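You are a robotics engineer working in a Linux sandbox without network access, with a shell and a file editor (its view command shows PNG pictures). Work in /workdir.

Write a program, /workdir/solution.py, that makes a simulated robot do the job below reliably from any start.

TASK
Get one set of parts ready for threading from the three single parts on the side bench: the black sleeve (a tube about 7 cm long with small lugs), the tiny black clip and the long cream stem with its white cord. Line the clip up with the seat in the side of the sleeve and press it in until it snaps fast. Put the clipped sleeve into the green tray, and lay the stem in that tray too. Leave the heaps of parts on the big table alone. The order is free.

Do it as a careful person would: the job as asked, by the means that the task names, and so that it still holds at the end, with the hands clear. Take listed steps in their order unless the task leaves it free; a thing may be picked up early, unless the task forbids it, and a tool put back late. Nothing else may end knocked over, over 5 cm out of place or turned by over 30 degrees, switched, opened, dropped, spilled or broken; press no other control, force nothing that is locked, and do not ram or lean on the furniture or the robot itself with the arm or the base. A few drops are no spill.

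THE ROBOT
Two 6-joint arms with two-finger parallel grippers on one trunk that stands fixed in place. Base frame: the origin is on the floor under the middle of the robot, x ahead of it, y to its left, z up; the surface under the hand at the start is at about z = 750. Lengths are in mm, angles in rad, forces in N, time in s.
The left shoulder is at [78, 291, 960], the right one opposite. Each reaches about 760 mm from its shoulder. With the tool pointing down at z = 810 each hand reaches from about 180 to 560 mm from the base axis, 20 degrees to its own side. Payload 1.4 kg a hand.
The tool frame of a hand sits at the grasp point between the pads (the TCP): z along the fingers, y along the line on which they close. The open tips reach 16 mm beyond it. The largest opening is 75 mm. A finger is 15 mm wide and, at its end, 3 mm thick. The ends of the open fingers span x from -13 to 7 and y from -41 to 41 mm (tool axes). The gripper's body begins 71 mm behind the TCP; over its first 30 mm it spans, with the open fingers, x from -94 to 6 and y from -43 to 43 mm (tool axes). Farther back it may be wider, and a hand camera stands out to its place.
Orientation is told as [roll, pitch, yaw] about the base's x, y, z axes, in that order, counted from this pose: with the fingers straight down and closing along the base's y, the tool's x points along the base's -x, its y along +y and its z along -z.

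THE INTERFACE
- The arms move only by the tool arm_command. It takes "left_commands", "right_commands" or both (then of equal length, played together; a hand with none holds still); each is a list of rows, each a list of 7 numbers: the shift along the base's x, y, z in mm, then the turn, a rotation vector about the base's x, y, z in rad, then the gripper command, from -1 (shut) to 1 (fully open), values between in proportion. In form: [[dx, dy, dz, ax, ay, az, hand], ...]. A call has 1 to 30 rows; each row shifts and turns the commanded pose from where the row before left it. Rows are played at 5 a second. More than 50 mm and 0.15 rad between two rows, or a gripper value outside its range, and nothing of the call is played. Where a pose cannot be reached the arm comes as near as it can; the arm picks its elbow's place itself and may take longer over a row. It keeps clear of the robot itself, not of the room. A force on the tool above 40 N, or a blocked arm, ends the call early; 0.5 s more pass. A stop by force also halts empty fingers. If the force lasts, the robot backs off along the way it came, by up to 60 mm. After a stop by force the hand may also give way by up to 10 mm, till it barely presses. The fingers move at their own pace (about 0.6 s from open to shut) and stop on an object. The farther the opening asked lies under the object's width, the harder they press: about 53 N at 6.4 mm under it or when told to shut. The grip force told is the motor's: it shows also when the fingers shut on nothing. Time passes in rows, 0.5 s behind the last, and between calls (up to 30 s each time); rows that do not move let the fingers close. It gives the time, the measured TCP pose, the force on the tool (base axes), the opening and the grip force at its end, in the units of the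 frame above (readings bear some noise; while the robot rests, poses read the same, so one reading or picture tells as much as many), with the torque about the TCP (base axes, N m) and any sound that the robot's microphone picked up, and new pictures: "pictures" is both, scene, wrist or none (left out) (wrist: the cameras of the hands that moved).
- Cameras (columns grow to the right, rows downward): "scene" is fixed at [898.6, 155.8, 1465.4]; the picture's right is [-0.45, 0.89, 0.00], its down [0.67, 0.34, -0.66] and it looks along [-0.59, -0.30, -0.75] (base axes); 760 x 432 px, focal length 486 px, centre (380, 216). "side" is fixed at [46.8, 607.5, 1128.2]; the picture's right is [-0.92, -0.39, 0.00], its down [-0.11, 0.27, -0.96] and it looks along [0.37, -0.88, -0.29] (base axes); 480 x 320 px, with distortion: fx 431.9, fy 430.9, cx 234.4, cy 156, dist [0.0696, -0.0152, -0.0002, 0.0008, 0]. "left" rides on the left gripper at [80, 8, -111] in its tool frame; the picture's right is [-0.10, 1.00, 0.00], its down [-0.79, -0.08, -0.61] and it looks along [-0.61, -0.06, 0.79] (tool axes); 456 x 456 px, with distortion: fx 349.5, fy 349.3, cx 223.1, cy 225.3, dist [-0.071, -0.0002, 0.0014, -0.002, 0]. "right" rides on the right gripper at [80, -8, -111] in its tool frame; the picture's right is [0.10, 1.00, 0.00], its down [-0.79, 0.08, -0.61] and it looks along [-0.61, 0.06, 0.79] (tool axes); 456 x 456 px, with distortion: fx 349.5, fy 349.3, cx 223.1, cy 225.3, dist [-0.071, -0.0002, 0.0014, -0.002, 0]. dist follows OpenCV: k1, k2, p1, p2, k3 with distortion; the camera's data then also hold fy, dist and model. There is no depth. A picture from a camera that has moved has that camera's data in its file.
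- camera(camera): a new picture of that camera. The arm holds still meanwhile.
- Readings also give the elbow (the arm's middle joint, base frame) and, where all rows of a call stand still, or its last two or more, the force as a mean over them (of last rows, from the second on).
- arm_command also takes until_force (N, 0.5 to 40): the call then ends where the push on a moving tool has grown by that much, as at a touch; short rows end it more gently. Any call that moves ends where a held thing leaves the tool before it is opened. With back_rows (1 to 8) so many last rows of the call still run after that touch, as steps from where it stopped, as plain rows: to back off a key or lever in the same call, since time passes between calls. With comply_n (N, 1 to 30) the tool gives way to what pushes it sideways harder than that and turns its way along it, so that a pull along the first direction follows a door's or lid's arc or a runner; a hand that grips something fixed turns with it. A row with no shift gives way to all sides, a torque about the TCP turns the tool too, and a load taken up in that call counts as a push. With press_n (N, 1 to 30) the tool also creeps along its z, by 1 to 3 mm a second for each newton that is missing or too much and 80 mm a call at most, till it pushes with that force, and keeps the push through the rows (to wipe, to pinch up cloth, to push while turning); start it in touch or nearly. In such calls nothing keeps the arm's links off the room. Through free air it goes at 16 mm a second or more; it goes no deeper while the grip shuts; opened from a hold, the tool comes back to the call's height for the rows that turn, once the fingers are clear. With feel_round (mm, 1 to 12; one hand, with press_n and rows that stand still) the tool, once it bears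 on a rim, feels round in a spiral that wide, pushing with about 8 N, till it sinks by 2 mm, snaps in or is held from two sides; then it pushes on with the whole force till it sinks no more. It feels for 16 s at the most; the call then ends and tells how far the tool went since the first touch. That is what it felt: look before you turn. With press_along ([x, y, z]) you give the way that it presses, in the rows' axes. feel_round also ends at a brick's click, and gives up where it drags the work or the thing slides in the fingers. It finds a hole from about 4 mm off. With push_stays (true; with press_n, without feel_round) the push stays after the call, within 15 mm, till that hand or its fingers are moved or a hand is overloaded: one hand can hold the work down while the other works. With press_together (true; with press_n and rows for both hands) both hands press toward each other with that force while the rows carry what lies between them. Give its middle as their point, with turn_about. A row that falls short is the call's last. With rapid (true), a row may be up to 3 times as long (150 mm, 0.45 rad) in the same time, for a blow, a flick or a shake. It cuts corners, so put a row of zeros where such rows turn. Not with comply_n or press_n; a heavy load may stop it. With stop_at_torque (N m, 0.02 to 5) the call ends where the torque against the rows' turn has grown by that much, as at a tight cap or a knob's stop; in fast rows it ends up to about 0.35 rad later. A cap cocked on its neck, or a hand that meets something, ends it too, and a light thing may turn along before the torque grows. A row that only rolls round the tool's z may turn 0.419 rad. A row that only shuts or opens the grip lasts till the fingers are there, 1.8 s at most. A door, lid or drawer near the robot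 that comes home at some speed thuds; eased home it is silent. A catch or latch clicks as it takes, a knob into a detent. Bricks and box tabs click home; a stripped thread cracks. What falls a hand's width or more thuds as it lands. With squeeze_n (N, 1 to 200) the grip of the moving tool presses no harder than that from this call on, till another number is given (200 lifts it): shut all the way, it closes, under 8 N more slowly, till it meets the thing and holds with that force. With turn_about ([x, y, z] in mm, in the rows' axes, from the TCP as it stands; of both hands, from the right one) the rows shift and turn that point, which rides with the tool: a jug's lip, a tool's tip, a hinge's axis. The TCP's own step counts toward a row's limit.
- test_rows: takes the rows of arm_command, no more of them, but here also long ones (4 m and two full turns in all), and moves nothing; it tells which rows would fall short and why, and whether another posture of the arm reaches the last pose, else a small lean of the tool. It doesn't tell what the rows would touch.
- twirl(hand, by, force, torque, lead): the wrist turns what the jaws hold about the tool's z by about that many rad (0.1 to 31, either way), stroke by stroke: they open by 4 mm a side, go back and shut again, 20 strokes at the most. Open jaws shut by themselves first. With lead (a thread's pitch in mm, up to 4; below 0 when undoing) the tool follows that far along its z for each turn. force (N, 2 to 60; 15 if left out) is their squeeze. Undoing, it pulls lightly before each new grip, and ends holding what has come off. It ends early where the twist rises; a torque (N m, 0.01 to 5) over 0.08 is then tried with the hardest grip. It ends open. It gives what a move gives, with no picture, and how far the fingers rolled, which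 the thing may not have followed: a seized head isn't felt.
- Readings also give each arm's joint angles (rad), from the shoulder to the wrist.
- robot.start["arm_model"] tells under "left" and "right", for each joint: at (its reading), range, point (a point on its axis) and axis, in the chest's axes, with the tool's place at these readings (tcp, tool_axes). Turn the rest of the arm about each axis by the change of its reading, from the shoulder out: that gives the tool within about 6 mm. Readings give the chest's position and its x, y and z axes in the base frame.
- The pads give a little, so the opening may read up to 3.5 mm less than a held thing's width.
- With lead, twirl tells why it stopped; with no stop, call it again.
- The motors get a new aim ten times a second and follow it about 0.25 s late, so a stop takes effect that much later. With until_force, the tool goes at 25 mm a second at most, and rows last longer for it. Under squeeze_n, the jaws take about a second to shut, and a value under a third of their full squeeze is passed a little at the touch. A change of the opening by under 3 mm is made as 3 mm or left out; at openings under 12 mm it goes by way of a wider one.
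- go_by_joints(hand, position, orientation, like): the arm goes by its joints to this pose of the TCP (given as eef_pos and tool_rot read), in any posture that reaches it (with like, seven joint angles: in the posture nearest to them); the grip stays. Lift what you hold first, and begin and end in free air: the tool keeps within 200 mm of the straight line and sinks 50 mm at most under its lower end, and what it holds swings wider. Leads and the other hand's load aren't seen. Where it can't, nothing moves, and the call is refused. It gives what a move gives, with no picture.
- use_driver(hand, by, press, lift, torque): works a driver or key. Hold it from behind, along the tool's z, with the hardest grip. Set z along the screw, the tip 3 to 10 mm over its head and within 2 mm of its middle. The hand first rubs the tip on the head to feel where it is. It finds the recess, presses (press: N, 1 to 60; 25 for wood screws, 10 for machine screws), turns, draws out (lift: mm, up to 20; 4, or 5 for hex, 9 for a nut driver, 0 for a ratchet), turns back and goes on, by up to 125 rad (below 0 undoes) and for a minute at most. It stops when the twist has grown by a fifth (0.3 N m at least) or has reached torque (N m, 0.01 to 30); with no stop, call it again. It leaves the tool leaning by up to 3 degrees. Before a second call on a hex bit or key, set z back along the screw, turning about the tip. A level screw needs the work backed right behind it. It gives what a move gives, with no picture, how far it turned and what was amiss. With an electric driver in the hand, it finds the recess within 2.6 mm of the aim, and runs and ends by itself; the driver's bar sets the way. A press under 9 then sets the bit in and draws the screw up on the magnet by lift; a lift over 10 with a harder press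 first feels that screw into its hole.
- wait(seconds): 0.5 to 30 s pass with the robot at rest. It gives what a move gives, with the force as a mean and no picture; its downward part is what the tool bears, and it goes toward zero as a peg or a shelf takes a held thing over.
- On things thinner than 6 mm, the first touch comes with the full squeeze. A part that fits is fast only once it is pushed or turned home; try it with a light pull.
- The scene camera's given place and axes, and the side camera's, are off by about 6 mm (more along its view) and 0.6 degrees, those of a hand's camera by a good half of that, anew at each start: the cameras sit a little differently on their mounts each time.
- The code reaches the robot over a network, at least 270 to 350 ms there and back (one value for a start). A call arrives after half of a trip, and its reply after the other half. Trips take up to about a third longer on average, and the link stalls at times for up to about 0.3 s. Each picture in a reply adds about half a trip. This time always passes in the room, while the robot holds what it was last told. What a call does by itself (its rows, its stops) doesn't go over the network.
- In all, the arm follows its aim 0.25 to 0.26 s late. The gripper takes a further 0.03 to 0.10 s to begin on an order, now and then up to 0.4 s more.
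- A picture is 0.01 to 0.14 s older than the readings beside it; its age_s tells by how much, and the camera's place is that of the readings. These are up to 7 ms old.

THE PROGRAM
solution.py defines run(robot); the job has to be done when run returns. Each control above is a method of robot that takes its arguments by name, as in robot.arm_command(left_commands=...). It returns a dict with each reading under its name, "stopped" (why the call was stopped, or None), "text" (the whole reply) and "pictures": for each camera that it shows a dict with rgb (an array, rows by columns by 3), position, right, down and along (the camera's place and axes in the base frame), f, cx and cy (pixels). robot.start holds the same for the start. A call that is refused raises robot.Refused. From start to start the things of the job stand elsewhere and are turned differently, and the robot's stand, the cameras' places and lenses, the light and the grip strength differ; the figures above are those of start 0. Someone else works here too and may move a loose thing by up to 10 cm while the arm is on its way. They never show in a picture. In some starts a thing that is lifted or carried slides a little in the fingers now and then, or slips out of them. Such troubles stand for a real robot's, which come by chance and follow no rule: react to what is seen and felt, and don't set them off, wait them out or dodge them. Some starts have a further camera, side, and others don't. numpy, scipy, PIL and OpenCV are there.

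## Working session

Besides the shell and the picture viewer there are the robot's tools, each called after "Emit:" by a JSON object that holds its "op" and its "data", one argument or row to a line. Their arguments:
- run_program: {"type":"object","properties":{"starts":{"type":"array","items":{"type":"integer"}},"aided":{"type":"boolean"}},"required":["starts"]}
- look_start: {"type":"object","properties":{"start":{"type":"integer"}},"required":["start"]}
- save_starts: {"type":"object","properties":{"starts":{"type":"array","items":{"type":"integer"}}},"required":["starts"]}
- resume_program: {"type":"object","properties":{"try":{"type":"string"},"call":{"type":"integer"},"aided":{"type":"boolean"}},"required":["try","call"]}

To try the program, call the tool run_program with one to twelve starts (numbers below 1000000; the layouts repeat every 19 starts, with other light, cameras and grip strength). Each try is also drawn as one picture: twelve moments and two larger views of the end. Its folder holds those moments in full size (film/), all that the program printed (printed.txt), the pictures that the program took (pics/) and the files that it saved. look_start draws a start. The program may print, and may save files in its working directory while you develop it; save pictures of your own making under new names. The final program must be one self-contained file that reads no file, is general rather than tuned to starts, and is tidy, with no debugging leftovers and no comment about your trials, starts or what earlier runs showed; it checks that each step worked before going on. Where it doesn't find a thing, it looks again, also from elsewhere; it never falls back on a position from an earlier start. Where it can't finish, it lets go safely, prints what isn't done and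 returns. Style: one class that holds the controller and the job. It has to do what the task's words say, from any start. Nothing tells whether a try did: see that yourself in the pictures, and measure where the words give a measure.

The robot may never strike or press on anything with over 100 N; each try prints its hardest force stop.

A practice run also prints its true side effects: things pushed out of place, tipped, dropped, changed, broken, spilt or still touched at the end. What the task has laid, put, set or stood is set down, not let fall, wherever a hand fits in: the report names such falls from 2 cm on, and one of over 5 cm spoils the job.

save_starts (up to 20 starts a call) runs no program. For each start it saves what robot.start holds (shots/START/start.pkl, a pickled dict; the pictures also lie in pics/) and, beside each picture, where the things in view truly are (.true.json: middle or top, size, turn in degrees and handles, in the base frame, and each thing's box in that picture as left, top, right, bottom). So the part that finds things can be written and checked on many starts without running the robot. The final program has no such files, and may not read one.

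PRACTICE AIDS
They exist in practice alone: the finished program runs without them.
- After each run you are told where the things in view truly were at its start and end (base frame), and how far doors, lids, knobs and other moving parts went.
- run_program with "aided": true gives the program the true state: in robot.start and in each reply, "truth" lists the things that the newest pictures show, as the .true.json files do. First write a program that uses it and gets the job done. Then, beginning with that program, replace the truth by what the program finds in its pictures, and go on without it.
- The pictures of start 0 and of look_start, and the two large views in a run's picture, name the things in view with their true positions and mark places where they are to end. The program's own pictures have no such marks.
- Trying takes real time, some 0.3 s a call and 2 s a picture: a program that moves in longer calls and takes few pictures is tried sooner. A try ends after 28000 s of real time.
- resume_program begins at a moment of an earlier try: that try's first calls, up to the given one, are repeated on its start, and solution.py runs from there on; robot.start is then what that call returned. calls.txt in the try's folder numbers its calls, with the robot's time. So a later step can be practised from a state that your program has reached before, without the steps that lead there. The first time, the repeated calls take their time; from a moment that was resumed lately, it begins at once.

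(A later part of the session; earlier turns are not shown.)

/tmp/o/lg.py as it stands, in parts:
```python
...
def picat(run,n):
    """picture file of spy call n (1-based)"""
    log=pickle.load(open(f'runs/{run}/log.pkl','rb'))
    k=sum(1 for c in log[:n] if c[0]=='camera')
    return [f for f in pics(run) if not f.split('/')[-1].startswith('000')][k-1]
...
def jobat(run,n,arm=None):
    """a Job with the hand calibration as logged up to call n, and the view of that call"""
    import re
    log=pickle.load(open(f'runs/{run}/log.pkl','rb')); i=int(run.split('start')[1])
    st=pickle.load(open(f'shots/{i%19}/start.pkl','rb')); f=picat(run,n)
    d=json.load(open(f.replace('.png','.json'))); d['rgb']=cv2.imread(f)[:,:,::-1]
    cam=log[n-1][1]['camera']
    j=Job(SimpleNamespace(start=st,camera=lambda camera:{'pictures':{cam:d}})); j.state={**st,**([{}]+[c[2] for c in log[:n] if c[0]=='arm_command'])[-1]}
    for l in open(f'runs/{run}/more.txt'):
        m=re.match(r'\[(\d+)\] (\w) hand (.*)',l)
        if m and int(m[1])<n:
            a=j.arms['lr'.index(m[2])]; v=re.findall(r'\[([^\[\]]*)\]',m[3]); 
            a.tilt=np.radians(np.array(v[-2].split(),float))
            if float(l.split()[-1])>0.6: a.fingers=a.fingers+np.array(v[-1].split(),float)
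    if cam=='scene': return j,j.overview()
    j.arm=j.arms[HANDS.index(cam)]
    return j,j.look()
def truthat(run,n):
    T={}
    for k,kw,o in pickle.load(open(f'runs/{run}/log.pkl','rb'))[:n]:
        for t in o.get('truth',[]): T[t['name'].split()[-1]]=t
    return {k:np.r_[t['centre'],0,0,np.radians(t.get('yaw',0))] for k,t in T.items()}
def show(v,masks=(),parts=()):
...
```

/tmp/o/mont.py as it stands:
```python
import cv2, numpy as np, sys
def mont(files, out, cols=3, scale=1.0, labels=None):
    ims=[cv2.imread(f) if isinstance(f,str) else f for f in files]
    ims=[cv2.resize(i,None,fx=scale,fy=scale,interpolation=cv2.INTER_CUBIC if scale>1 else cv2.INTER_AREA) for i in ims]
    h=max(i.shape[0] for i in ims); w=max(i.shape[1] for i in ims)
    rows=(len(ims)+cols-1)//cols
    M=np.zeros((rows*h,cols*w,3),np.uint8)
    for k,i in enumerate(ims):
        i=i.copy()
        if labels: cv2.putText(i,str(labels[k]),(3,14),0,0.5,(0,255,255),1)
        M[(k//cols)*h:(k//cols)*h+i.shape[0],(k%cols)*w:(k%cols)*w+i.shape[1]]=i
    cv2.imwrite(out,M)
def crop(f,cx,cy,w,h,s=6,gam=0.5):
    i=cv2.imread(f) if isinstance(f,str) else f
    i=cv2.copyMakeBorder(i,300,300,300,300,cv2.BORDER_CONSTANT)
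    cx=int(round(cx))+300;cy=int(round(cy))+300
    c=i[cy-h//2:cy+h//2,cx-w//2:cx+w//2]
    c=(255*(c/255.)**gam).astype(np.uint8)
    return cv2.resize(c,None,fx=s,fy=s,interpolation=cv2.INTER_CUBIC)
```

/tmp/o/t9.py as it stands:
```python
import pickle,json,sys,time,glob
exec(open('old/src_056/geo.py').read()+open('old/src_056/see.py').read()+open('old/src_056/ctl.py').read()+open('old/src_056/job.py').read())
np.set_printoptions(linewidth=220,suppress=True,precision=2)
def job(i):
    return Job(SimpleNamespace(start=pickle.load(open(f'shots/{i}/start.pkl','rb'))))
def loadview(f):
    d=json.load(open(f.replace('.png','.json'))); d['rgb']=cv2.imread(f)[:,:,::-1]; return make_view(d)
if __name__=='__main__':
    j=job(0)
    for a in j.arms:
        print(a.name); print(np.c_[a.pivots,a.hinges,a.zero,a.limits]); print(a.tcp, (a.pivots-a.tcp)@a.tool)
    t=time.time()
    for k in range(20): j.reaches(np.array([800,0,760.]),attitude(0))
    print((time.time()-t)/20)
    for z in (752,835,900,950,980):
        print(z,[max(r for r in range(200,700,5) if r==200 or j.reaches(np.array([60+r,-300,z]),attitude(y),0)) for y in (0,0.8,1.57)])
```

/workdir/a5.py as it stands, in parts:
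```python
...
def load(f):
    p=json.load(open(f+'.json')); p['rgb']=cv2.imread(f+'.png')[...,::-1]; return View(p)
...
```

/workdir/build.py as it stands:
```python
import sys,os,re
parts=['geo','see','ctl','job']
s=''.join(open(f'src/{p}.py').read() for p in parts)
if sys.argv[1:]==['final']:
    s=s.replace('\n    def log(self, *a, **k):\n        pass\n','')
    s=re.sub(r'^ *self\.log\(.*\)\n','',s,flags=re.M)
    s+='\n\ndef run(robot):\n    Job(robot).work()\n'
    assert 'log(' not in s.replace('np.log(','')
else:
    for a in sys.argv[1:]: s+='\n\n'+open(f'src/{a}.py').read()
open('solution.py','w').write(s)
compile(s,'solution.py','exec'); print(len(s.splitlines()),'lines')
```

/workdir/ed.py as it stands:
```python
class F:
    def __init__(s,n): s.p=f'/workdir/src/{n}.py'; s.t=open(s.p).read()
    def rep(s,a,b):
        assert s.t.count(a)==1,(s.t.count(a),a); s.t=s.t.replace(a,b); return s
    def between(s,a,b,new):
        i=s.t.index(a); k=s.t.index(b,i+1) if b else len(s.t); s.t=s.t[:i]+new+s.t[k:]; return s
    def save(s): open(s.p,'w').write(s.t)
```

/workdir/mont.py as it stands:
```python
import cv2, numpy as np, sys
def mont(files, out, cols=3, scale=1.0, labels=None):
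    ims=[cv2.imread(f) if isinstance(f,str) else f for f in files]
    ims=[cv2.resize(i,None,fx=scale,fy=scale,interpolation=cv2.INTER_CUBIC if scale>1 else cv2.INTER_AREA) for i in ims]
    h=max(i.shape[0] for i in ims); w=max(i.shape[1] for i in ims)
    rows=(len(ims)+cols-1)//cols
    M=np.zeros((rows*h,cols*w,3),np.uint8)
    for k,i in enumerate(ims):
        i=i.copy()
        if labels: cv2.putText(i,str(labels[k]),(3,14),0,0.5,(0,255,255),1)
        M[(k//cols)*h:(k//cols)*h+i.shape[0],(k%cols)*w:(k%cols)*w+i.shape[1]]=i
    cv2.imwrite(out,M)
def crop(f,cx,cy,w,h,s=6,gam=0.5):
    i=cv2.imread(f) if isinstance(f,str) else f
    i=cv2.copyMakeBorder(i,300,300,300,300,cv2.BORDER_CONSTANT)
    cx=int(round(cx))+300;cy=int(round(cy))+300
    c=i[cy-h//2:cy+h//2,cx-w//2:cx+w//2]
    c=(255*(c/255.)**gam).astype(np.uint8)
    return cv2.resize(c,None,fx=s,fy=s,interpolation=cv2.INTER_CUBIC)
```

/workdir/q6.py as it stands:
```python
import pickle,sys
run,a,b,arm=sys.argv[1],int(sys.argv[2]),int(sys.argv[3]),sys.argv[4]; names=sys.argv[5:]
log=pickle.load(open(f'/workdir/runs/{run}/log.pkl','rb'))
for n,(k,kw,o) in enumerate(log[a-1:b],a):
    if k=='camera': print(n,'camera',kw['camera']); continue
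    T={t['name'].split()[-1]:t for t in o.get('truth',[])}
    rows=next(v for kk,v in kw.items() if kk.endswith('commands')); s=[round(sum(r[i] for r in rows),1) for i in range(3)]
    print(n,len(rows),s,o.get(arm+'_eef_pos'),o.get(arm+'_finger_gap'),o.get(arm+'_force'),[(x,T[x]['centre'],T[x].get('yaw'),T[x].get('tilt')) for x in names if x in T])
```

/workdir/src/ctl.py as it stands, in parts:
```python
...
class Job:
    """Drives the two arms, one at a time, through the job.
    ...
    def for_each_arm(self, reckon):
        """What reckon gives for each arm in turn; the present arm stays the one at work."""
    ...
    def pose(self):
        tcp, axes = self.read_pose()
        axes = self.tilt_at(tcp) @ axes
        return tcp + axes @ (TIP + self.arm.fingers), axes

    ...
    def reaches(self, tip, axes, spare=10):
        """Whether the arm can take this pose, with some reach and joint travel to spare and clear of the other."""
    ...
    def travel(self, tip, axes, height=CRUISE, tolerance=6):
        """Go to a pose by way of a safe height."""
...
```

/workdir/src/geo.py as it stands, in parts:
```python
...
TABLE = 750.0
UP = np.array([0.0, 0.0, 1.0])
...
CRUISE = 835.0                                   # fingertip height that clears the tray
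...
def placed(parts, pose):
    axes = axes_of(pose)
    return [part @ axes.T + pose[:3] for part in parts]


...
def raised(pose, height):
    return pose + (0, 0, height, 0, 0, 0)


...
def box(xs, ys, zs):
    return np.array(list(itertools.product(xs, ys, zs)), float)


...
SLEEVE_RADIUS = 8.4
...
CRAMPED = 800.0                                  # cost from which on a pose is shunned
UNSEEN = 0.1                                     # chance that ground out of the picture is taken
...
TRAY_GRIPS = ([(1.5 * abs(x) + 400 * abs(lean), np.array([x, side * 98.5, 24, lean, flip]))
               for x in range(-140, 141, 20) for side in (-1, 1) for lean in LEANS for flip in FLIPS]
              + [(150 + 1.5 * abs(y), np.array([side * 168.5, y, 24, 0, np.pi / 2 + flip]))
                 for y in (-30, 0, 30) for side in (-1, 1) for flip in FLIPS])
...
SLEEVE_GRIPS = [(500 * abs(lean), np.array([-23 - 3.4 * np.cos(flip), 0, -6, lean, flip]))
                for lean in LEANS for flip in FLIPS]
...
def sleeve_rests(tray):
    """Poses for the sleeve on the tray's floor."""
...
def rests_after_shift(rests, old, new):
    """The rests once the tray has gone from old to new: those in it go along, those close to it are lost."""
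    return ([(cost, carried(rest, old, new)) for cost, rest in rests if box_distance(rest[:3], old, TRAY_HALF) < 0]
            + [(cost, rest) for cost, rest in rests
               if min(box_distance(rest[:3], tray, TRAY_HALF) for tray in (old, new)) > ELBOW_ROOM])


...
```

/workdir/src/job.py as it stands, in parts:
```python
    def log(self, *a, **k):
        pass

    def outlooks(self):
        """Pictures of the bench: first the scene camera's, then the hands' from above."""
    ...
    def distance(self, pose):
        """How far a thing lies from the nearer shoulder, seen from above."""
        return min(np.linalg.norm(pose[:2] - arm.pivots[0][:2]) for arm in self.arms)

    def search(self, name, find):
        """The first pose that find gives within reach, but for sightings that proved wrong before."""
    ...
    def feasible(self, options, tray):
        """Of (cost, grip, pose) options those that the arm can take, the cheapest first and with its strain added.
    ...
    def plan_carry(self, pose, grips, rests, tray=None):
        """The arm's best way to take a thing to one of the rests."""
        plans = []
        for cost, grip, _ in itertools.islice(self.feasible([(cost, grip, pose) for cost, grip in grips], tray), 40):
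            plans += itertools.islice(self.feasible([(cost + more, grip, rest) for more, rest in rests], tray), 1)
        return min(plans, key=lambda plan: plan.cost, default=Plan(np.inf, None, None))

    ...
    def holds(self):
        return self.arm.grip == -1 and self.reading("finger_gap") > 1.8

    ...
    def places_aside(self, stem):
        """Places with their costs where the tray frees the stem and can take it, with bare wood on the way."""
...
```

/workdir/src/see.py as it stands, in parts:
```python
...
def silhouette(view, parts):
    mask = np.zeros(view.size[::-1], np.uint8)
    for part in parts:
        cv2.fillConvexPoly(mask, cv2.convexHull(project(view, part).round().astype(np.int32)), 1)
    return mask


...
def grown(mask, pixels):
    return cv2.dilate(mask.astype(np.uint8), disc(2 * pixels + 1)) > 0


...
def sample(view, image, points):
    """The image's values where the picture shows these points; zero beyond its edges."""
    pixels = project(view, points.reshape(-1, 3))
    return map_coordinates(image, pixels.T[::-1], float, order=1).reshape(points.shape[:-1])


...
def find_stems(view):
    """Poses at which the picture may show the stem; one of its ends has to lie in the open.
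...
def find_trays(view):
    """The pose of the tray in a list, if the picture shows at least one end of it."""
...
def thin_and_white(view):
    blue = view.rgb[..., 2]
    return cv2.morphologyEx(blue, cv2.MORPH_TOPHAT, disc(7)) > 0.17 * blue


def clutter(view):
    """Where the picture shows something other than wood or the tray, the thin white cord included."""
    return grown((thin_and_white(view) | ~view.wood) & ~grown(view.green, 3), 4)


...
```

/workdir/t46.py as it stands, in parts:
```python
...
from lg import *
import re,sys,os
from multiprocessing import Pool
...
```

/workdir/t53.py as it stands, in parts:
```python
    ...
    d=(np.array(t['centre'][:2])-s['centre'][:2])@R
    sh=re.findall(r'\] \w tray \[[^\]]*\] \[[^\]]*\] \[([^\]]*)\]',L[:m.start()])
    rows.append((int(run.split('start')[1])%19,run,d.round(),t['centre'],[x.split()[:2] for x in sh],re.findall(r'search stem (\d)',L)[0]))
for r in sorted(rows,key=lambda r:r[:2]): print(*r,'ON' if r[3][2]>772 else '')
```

View /workdir/v/b.png

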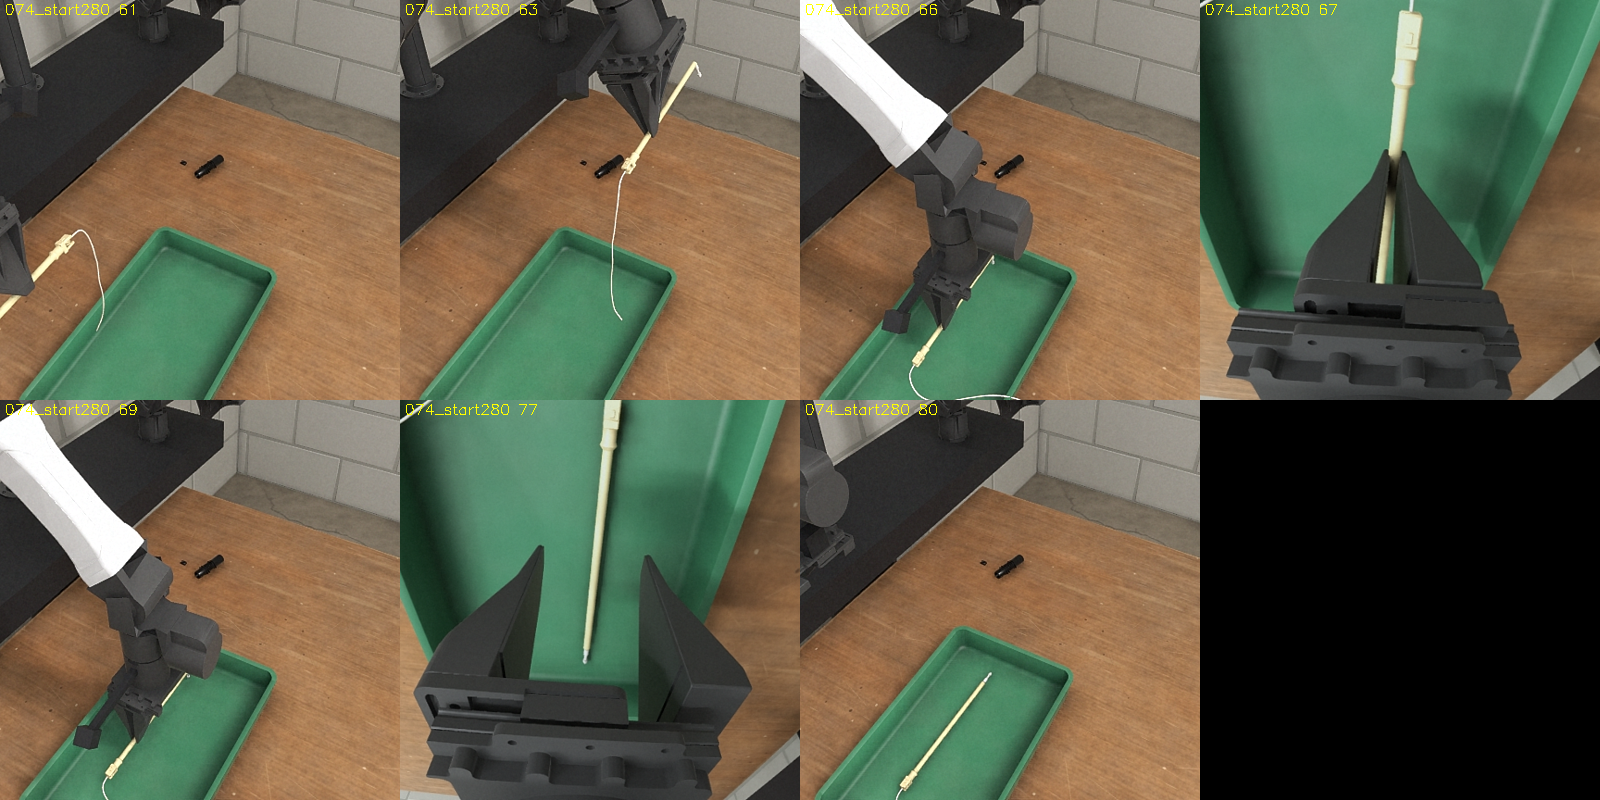

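```bash
cd /workdir && grep -c "cord out" runs/0{55,56,57,62,65,68,69,70,71,74}_*/more.txt | grep -v ":0"; for x in "055_start137 199" "055_start141 282" "055_start145 193" "056_start157 254" "057_start167 204" "062_start175 188" "069_start248 208" "070_start252 203" "070_start253 192" "071_start270 186" "055_start147 201"; do set -- $x; echo $1; arm=$(grep "clasp sleeve" runs/$1/more.txt | tail -1 | awk '{print ($2=="l")?"left":"right"}'); grep "sleeve plan" runs/$1/more.txt | tail -1; python3 q6.py $1 $(($2-1)) $2 $arm tray sleeve | cut -c1-230; done
```

```text
runs/056_start153/more.txt:2
runs/056_start158/more.txt:2
runs/065_start197/more.txt:1
055_start137
[179] l sleeve plan [-26.4   0.   -6.    0.3   0. ] [615.2 -37.  760.9   0.5   0.    4.7]
198 6 [-2.0, 2.8, -44.7] [622.3, -40.4, 788.0] 18.0 [7.2, -4.5, 1.3] [('tray', [577.0, -124.0, 772.0], 2.0, 0), ('sleeve', [626.0, -53.0, 766.0], -87.0, 30)]
199 6 [0.0, 0.0, -22.4] [628.6, -44.3, 786.5] 18.0 [-7.1, 5.4, 5.6] [('tray', [582.0, -126.0, 772.0], 1.0, 0), ('sleeve', [635.0, -58.0, 766.0], -86.0, 32)]
055_start141
[262] l sleeve plan [-19.6   0.   -6.    0.5   3.1] [625.   -3.1 760.9  -0.5   0.    1.6]
281 2 [-1.1, 2.3, -11.1] [614.1, -25.4, 777.2] 18.0 [-4.9, 2.4, 2.1] [('tray', [578.0, -74.0, 772.0], 2.0, 0), ('sleeve', [617.0, -9.0, 767.0], 92.0, 25)]
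282 5 [0.0, 0.0, -17.5] [621.2, -30.2, 776.4] 18.0 [-5.8, 4.4, 4.6] [('tray', [582.0, -76.0, 772.0], 1.0, 0), ('sleeve', [625.0, -14.0, 767.0], 92.0, 26)]
055_start145
[173] l sleeve plan [-26.4   0.   -6.    0.3   0. ] [619.7   7.1 760.9   0.5   0.    4.7]
192 6 [-0.5, 1.8, -41.4] [616.5, 33.8, 782.9] 18.1 [0.1, -0.1, 1.5] [('tray', [576.0, -66.0, 772.0], 2.0, 0), ('sleeve', [620.0, 11.0, 770.0], -87.0, 28)]
193 6 [0.0, 0.0, -21.4] [624.2, 30.4, 778.6] 18.1 [-2.1, 0.7, 6.0] [('tray', [579.0, -66.0, 772.0], 1.0, 0), ('sleeve', [629.0, 8.0, 767.0], -87.0, 30)]
056_start157
[236] r sleeve plan [-26.4   0.   -6.    0.    0. ] [ 641.5 -207.9  760.9   -0.5    0.     1.6]
253 6 [-1.2, -2.7, -41.1] [658.8, -238.1, 785.0] 18.2 [-4.4, -1.4, 1.5] [('tray', [609.0, -177.0, 772.0], -1.0, 0), ('sleeve', [659.0, -215.0, 772.0], 91.0, 28)]
254 6 [0.0, 0.0, -22.4] [666.3, -238.2, 780.2] 18.2 [-7.8, -1.1, 5.4] [('tray', [612.0, -177.0, 772.0], 0.0, 0), ('sleeve', [667.0, -215.0, 768.0], 91.0, 31)]
057_start167
[185] l sleeve plan [-26.4   0.   -6.   -0.2   0. ] [ 541.7 -123.9  760.9   -0.5    0.     7.1]
203 6 [1.0, 1.4, -40.5] [535.0, -134.2, 782.9] 18.4 [-4.1, 2.3, 1.0] [('tray', [526.0, -125.0, 772.0], 2.0, 0), ('sleeve', [552.0, -111.0, 768.0], 48.0, 27)]
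204 5 [0.0, 0.0, -20.0] [540.4, -141.6, 781.8] 18.4 [6.7, -4.1, 3.4] [('tray', [531.0, -132.0, 772.0], 1.0, 0), ('sleeve', [559.0, -118.0, 768.0], 48.0, 30)]
062_start175
[169] l sleeve plan [-26.4   0.   -6.    0.3   0. ] [619.3 -48.8 760.9   0.5   0.    4.7]
187 6 [-1.1, 1.2, -41.1] [619.2, -38.7, 790.0] 18.2 [-4.9, 1.6, 1.2] [('tray', [578.0, -129.0, 772.0], 1.0, 0), ('sleeve', [624.0, -55.0, 768.0], -88.0, 28)]
188 5 [0.0, 0.0, -19.2] [628.8, -42.6, 787.1] 18.2 [-3.4, 2.4, 4.7] [('tray', [583.0, -130.0, 772.0], 0.0, 0), ('sleeve', [634.0, -59.0, 766.0], -88.0, 31)]
069_start248
[187] r sleeve plan [-26.4   0.   -6.   -0.3   0. ] [ 550.6 -137.2  760.9    0.3    0.     4.7]
207 2 [0.0, 0.0, -6.0] [538.2, -106.2, 767.2] 18.4 [-4.0, -0.2, 4.1] [('tray', [521.0, -178.0, 772.0], 1.0, 0), ('sleeve', [539.0, -129.0, 766.0], -89.0, 20)]
208 2 [0.0, 0.0, -6.0] [540.8, -104.9, 766.9] 18.4 [-5.4, -1.1, 4.6] [('tray', [523.0, -176.0, 772.0], 1.0, 0), ('sleeve', [542.0, -128.0, 766.0], -89.0, 21)]
070_start252
[184] l sleeve plan [-26.4   0.   -6.    0.3   0. ] [ 561.9 -101.8  760.9    0.5    0.     4.7]
202 5 [-0.8, -0.7, -39.9] [564.2, -78.9, 791.4] 18.2 [0.0, 0.7, 2.1] [('tray', [522.0, -172.0, 772.0], 2.0, 0), ('sleeve', [569.0, -104.0, 778.0], -88.0, 29)]
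203 7 [0.0, 0.0, -24.1] [567.9, -82.4, 779.6] 18.2 [-7.9, 7.3, 4.9] [('tray', [524.0, -173.0, 772.0], 1.0, 0), ('sleeve', [572.0, -108.0, 768.0], -88.0, 31)]
070_start253
[173] r sleeve plan [-26.4   0.   -6.   -0.3   0. ] [ 559.6 -192.5  760.9    0.3    0.     4.8]
191 6 [-0.3, -0.4, -40.9] [554.2, -173.9, 784.4] 18.4 [-2.7, 0.7, 2.8] [('tray', [521.0, -176.0, 772.0], 3.0, 0), ('sleeve', [558.0, -189.0, 766.0], -86.0, 21)]
192 6 [0.0, 0.0, -23.9] [565.1, -170.3, 783.7] 18.4 [-3.8, -0.1, 8.2] [('tray', [533.0, -172.0, 772.0], 4.0, 0), ('sleeve', [571.0, -185.0, 765.0], -85.0, 24)]
071_start270
[166] l sleeve plan [-26.4   0.   -6.    0.3   0. ]
185 6 [-0.7, 3.7, -44.0] [614.5, -46.0, 790.3] 18.0 [-9.8, 7.3, 1.8] [('tray', [572.0, -131.0, 772.0], 0.0, 0), ('sleeve', [619.0, -61.0, 768.0], -88.0, 26)]
186 5 [0.0, 0.0, -18.3] [622.0, -50.5, 787.4] 18.0 [6.7, -5.9, 3.8] [('tray', [577.0, -133.0, 772.0], 0.0, 0), ('sleeve', [627.0, -65.0, 766.0], -88.0, 29)]
055_start147
[188] r sleeve plan [-19.6   0.   -6.    0.3   3.1] [558.8 -90.7 760.9   0.5   0.    4.7]
200 2 [0.0, 0.0, 28.8] [329.1, 114.5, 828.7] 18.2 [-0.8, -0.9, -3.0] [('tray', [526.0, -178.0, 772.0], 2.0, 0), ('sleeve', [332.0, 78.0, 808.0], -102.0, 1)]
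201 9 [223.7, -189.7, -8.1] [552.2, -75.6, 830.1] 18.2 [-7.4, -2.9, 1.0] [('tray', [533.0, -195.0, 772.0], 1.0, 0), ('sleeve', [559.0, -100.0, 806.0], -90.0, 29)]
```

```bash
cd /workdir && cat > e72.py <<'EOF'
from ed import F
g=F('geo')
g.rep('''PARK_HEIGHT = 940.0
''','''HEADROOM = 72.0                                  # lift that takes a thing from the table over the tray's wall
PARK_HEIGHT = 940.0
''')
g.save()
j=F('job')
j.rep("and self.reaches(tip + 55 * UP, axes) and self.reaches(tip, axes)):","and self.reaches(tip + HEADROOM * UP, axes, 5) and self.reaches(tip, axes)):")
j.rep("self.travel(tip + 55 * UP, axes, tip[2] + 60)","self.travel(tip + 55 * UP, axes, tip[2] + HEADROOM)")
j.rep("rests = rests_after_shift(rests, tray, self.tray)","rests = rests_after_shift([(-CRAMPED, raised(rest, -too_high))] + rests, tray, self.tray)")
j.rep('''        self.arm.taken_at = self.pose()
''','''        self.arm.load, self.arm.taken_at = name, self.pose()
''')
j.rep('''            self.travel(tip + 14 * UP, axes, max(tip[2] + 25, min(self.pose()[0][2], CRUISE)))
''','''            self.travel(tip + 14 * UP, axes, tip[2] + 25 if self.arm.load in ("tray", "clip") else CRUISE)
''')
j.save()
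c=F('ctl')
c.rep("mount=None, measured_at=None, taken_at=None)","mount=None, measured_at=None, load=None, taken_at=None)")
c.save()
EOF
python3 e72.py && python3 build.py dev x6 && head -20 t9.py && cat > t55.py <<'EOF'
from lg import *
import t9,sys
from multiprocessing import Pool
def one(i):
    st=pickle.load(open(f'shots/{i}/start.pkl','rb')); j=Job(SimpleNamespace(start=st)); T={}
    for f in glob.glob(f'shots/{i}/pics/*.true.json'):
        d=json.load(open(f)); d=d if isinstance(d,list) else next(v for v in d.values() if isinstance(v,list))
        for t in d: T[t['name'].split()[-1]]=t
    sl=np.r_[T['sleeve']['centre'],0,0,np.radians(T['sleeve']['yaw'])]; j.tray=np.r_[T['tray']['centre'][:2],TABLE,0,0,np.radians(T['tray']['yaw']+90)]
    out=[]
    for h in (50,72):
        Job.feasible.__globals__['HEADROOM']=h
        out.append([round(float(c),0) for c in j.for_each_arm(lambda: j.plan_carry(sl,SLEEVE_GRIPS,sleeve_rests(j.tray),j.tray).cost)])
    return i,out
for r in Pool(2).map(one,range(19)): print(r)
EOF
python3 t55.py
```

```text
1581 lines
import pickle,json,sys,time,glob
exec(open('src/geo.py').read()+open('src/see.py').read()+open('src/ctl.py').read()+open('src/job.py').read())
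np.set_printoptions(linewidth=220,suppress=True,precision=2)
def job(i):
    return Job(SimpleNamespace(start=pickle.load(open(f'shots/{i}/start.pkl','rb'))))
def loadview(f):
    d=json.load(open(f.replace('.png','.json'))); d['rgb']=cv2.imread(f)[:,:,::-1]; return make_view(d)
if __name__=='__main__':
    j=job(0)
    for a in j.arms:
        print(a.name); print(np.c_[a.pivots,a.hinges,a.zero,a.limits]); print(a.tcp, (a.pivots-a.tcp)@a.tool)
    t=time.time()
    for k in range(20): j.reaches(np.array([800,0,760.]),attitude(0))
    print((time.time()-t)/20)
    for z in (752,835,900,950,980):
        print(z,[max(r for r in range(200,700,5) if r==200 or j.reaches(np.array([60+r,-300,z]),attitude(y),0)) for y in (0,0.8,1.57)])
(0, [[inf, 903.0], [inf, 903.0]])
(1, [[inf, 1139.0], [inf, 1139.0]])
(2, [[1018.0, inf], [1018.0, inf]])
(3, [[996.0, 1018.0], [996.0, 1018.0]])
(4, [[1138.0, 1122.0], [1138.0, 1122.0]])
(5, [[1148.0, inf], [1148.0, inf]])
(6, [[1183.0, 785.0], [1183.0, 785.0]])
(7, [[1003.0, inf], [1003.0, inf]])
(8, [[1085.0, inf], [1085.0, inf]])
(9, [[inf, 871.0], [inf, 871.0]])
(10, [[inf, 820.0], [inf, 820.0]])
(11, [[1006.0, inf], [1006.0, inf]])
(12, [[1035.0, 1229.0], [1035.0, 1229.0]])
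(13, [[1130.0, 1054.0], [1130.0, 1054.0]])
(14, [[1099.0, 1026.0], [1099.0, 1026.0]])
(15, [[inf, inf], [inf, inf]])
(16, [[964.0, inf], [964.0, inf]])
(17, [[1029.0, inf], [1029.0, inf]])
(18, [[1340.0, 1081.0], [1340.0, 1081.0]])
```

```bash
cd /workdir && cat > e73.py <<'EOF'
from ed import F
s=F('see')
s.rep('''def cord_hangs_out(view, tray):''','''def survey(views, unfit, unseen):
    """A function that gives, for each of some points, the chance that it is of no use.

    unfit gives a picture's mask of such ground. A picture in which the robot may hide the point counts only
    for want of another; unseen is the chance for a point that lies in none of the pictures.
    """
    ranks = [3.0 + unfit(view) - 2 * silhouette(view, view.hidden) for view in views]
    return lambda points: np.interp(np.max([sample(*pair, points) for pair in zip(views, ranks)], 0),
                                    range(5), (unseen, 0, 1, 0, 1))


def cord_hangs_out(view, tray):''')
s.save()
j=F('job')
j.rep('''        for number, view in enumerate(self.outlooks()):
            self.view = view
''','''        self.views = []
        for number, view in enumerate(self.outlooks()):
            self.views.append(view)
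''')
j.rep("taken, places = clutter(self.view) - UNSEEN, []","taken, places = survey(self.views, clutter, UNSEEN), []")
j.rep('''                places.append((3 * np.hypot(*shift) + 2.5 * (sample(self.view, taken, points) + UNSEEN).sum()
                               + 8 * max(self.distance(goal) - 520, 0), goal))
''','''                cost = 3 * np.hypot(*shift) + 2.5 * taken(points).sum() + 8 * max(self.distance(goal) - 520, 0)
                places.append((cost, goal))
''')
j.rep('''        around, places = box(range(-60, 61, 10), range(-60, 61, 10), (-SLEEVE_RADIUS,)), []
''','''        around, places = box(range(-60, 61, 10), range(-60, 61, 10), (-SLEEVE_RADIUS,)), []
        taken = survey(self.views, lambda view: ~view.wood, 1)
''')
j.rep("way, bare = np.linalg.norm(spot[:2] - near[:2]), sample(self.view, self.view.wood, spot + around).mean()","way = np.linalg.norm(spot[:2] - near[:2])")
j.rep("6000 * (1 - bare)","6000 * taken(spot + around).mean()")
j.rep("        free = ~grown(~self.view.green | thin_and_white(self.view), 2)\n","        taken = survey(self.views, lambda view: grown(~view.green | thin_and_white(view), 2), 1)\n")
j.rep("            points = placed([around], rest)[0]\n","")
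j.rep("6000 * (1 - sample(self.view, free, points).mean())","6000 * taken(placed([around], rest)[0]).mean()")
j.save()
c=F('ctl'); c.rep("self.view = None","self.views = []"); c.save()
EOF
python3 e73.py && python3 build.py dev x6 && grep -n "self.view\b" src/job.py src/ctl.py; cat > t56.py <<'EOF'
"""places aside from all the views of the search"""
from lg import *
import re,sys
from multiprocessing import Pool
def one(run):
    L=open(f'runs/{run}/more.txt').read(); log=pickle.load(open(f'runs/{run}/log.pkl','rb'))
    m=re.search(r'\[(\d+)\] \w search stem (\d) \[([^\]]*)\]',L); t=re.findall(r'\[(\d+)\] \w search tray (\d) \[([^\]]*)\]',L[:m.start()])[-1]
    old=re.search(r'\] \w tray \[[^\]]*\] \[[^\]]*\] \[([^\]]*)\]',L)
    cams=[n for n in range(int(t[0])+1,int(m[1])+1) if log[n-1][0]=='camera']
    j,v=jobat(run,int(t[0])); tray=find_trays(v)[0]; drop=tray[2]-TABLE; tray[2]=TABLE
    views=[]
    for n in cams:
        v=jobat(run,n)[1]
        if log[n-1][1]['camera']=='scene': v.eye=v.eye-drop*UP
        views.append(v)
    j.tray=tray; j.views=views; stem=find_stems(views[-1])[0]
    goals=j.places_aside(stem); plans=j.for_each_arm(lambda: j.plan_carry(tray,TRAY_GRIPS,goals)); p=min(plans,key=lambda p:p.cost)
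    T=truthat(run,int(m[1]))
    return run,m[2],old and old[1].split()[:2],None if p.rest is None else (p.rest-tray)[:2].round(),[(round(c),(g-tray)[:2].round().astype(int).tolist()) for c,g in goals][:3]
if __name__=='__main__':
    runs=[f.split('/')[1] for f in sorted(glob.glob('runs/0[4-7]*/more.txt')) if os.path.exists(f.replace('more.txt','log.pkl')) and int(f.split('/')[1][:3])>=42 and (m:=re.search(r'search stem (\d)',open(f).read())) and m[1]!='0']
    runs+=[r[5:] for r in sorted(glob.glob('runs/071_*'))][1:7]
    for r in Pool(2).imap(one,runs): print(*r)
EOF
sed -i 's/^import re,sys/import re,sys,os/' t56.py; python3 t56.py
```

```text
1593 lines
062_start177 1 ['-120.', '-160.'] [120.  60.] [(1387, [120, 60]), (1471, [140, 0]), (1479, [140, 20])]
069_start238 1 ['-120.', '-160.'] [  60. -120.] [(838, [60, -120]), (1073, [40, -140]), (1077, [20, -140])]
070_start250 1 ['-80.', '-120.'] [   0. -100.] [(577, [0, -100]), (634, [20, -100]), (640, [40, -100])]
071_start250 1 ['-100.', '-140.'] [   0. -100.] [(577, [0, -100]), (634, [20, -100]), (640, [40, -100])]
071_start261 0 None [  20. -100.] [(721, [40, -100]), (730, [20, -100]), (766, [0, -100])]
071_start262 0 None [  20. -100.] [(594, [40, -100]), (601, [20, -100]), (656, [0, -100])]
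071_start263 0 ['-60.', '120.'] [-60. 120.] [(683, [-40, 120]), (678, [-60, 120]), (704, [-80, 120])]
071_start264 0 ['-60.', '120.'] [-60. 120.] [(708, [-60, 120]), (732, [-80, 120]), (761, [-60, 140])]
071_start265 0 ['-20.', '-100.'] [ -20. -100.] [(524, [0, -100]), (528, [-20, -100]), (556, [20, -100])]
071_start266 0 ['-20.', '-100.'] [ -20. -100.] [(548, [0, -100]), (552, [-20, -100]), (598, [-40, -100])]
```

```bash
cd /workdir && cat > t57.py <<'EOF'
from lg import *
import re,sys,os
rows=[]
for run in ('062_start177','069_start238'):
    L=open(f'runs/{run}/more.txt').read(); log=pickle.load(open(f'runs/{run}/log.pkl','rb'))
    m=re.search(r'\[(\d+)\] \w search stem (\d) \[([^\]]*)\]',L); t=re.findall(r'\[(\d+)\] \w search tray (\d) \[([^\]]*)\]',L[:m.start()])[-1]
    cams=[n for n in range(int(t[0])+1,int(m[1])+1) if log[n-1][0]=='camera']
    j,v=jobat(run,int(t[0])); tray=find_trays(v)[0]; drop=tray[2]-TABLE; tray[2]=TABLE; views=[]
    for n in cams:
        v=jobat(run,n)[1]
        if log[n-1][1]['camera']=='scene': v.eye=v.eye-drop*UP
        views.append(v)
    f=survey(views,clutter,UNSEEN); P=np.array([[(x,y,750) for y in np.linspace(400,-600,432)] for x in np.linspace(1000,100,432)])
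    top=cv2.cvtColor((255*(1-f(P))).astype(np.uint8),cv2.COLOR_GRAY2BGR)
    rows.append(np.hstack([show(views[0],[clutter(views[0])]),cv2.resize(show(views[-1],[clutter(views[-1])]),(432,432)),top]))
    print(run,tray,m[3],truthat(run,1).keys())
cv2.imwrite('v/b.png',np.vstack(rows))
EOF
python3 t57.py
```

```text
062_start177 [ 512.93 -171.24  750.      0.      0.      1.62]  278.6 -125.5  753.5    0.     0.     0.1 dict_keys(['sleeve', 'tray', 'stem', 'cord', 'clip'])
069_start238 [ 524.43 -156.53  750.      0.      0.      1.6 ]  291.3 -119.9  753.5    0.     0.     0.2 dict_keys(['sleeve', 'tray', 'stem', 'cord', 'clip'])
```

View /workdir/v/b.png

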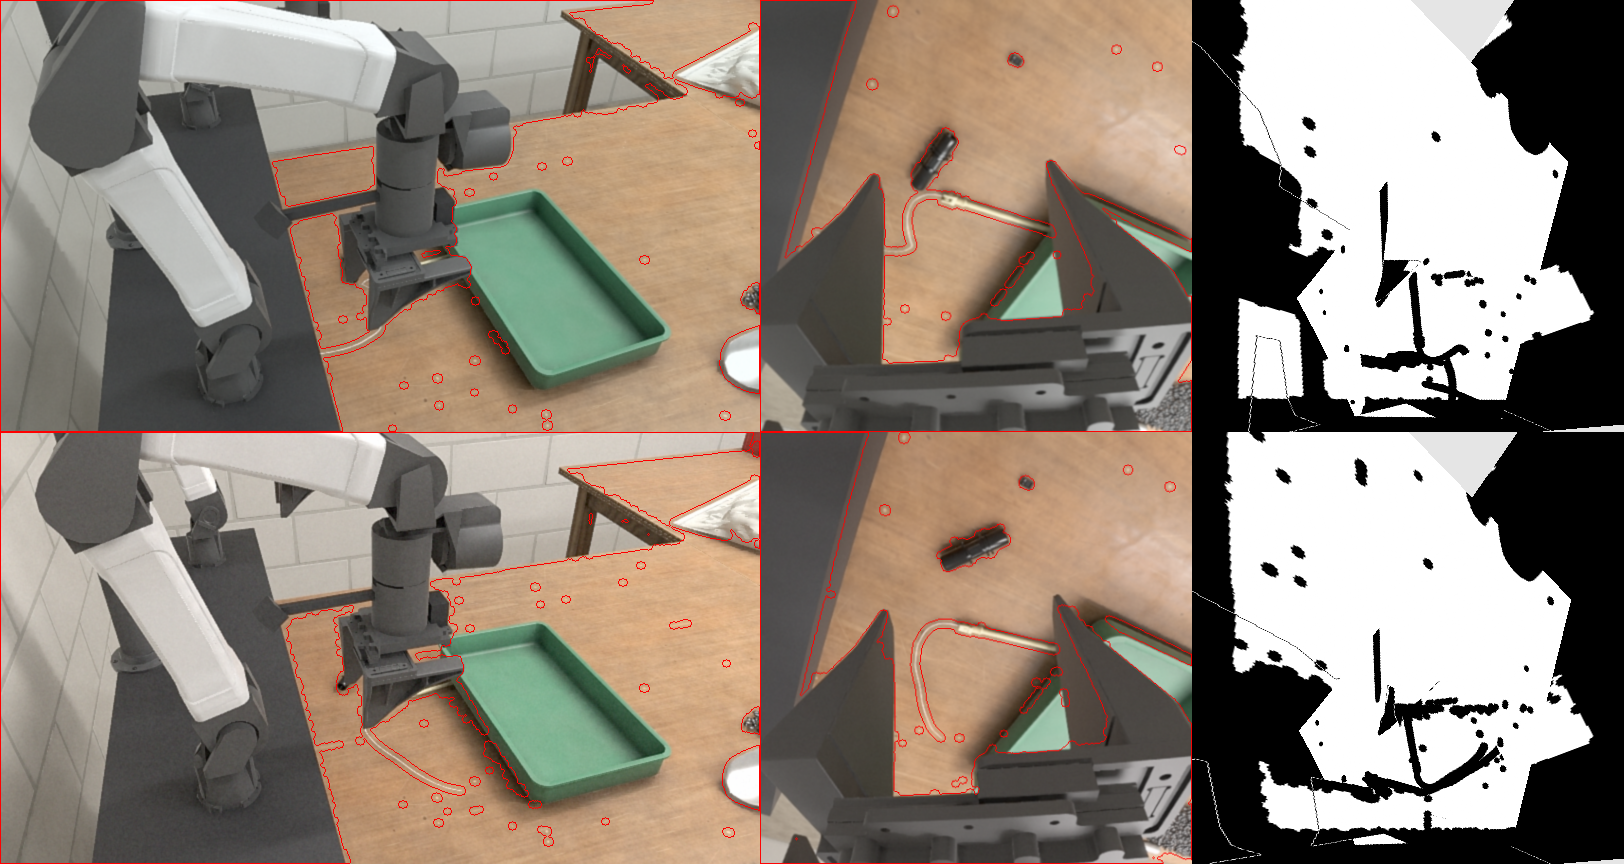

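```bash
cd /workdir && cat > e74.py <<'EOF'
from ed import F
s=F('see')
s.between('def survey(','def cord_hangs_out(','''def survey(views, unfit, unseen):
    """A function that gives for points the chance that they are of no use; unfit masks such ground in a picture.

    Where the robot hides the ground in the first picture, the others overrule it. Beyond them all, unseen holds.
    """
    ranks = [3.0 + unfit(views[0]) - 2 * silhouette(views[0], views[0].hidden)]
    ranks += [(3.0 + unfit(view)) * (silhouette(view, view.hidden) == 0) for view in views[1:]]
    return lambda points: np.interp(np.max([sample(view, rank, points) for view, rank in zip(views, ranks)], 0),
                                    range(5), (unseen, 0, 1, 0, 1))


''')
s.save()
EOF
python3 e74.py && python3 build.py dev x6 && python3 t56.py
```

```text
1593 lines
062_start177 1 ['-120.', '-160.'] [  20. -140.] [(779, [40, -140]), (780, [20, -140]), (812, [60, -140])]
069_start238 1 ['-120.', '-160.'] [  20. -140.] [(743, [60, -120]), (739, [20, -140]), (747, [40, -140])]
070_start250 1 ['-80.', '-120.'] [   0. -100.] [(577, [0, -100]), (634, [20, -100]), (640, [40, -100])]
071_start250 1 ['-100.', '-140.'] [   0. -100.] [(577, [0, -100]), (634, [20, -100]), (640, [40, -100])]
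071_start261 0 None [  20. -100.] [(721, [40, -100]), (730, [20, -100]), (766, [0, -100])]
071_start262 0 None [  20. -100.] [(594, [40, -100]), (601, [20, -100]), (656, [0, -100])]
071_start263 0 ['-60.', '120.'] [-60. 120.] [(683, [-40, 120]), (678, [-60, 120]), (704, [-80, 120])]
071_start264 0 ['-60.', '120.'] [-60. 120.] [(708, [-60, 120]), (732, [-80, 120]), (761, [-60, 140])]
071_start265 0 ['-20.', '-100.'] [ -20. -100.] [(524, [0, -100]), (528, [-20, -100]), (556, [20, -100])]
071_start266 0 ['-20.', '-100.'] [ -20. -100.] [(548, [0, -100]), (552, [-20, -100]), (598, [-40, -100])]
```

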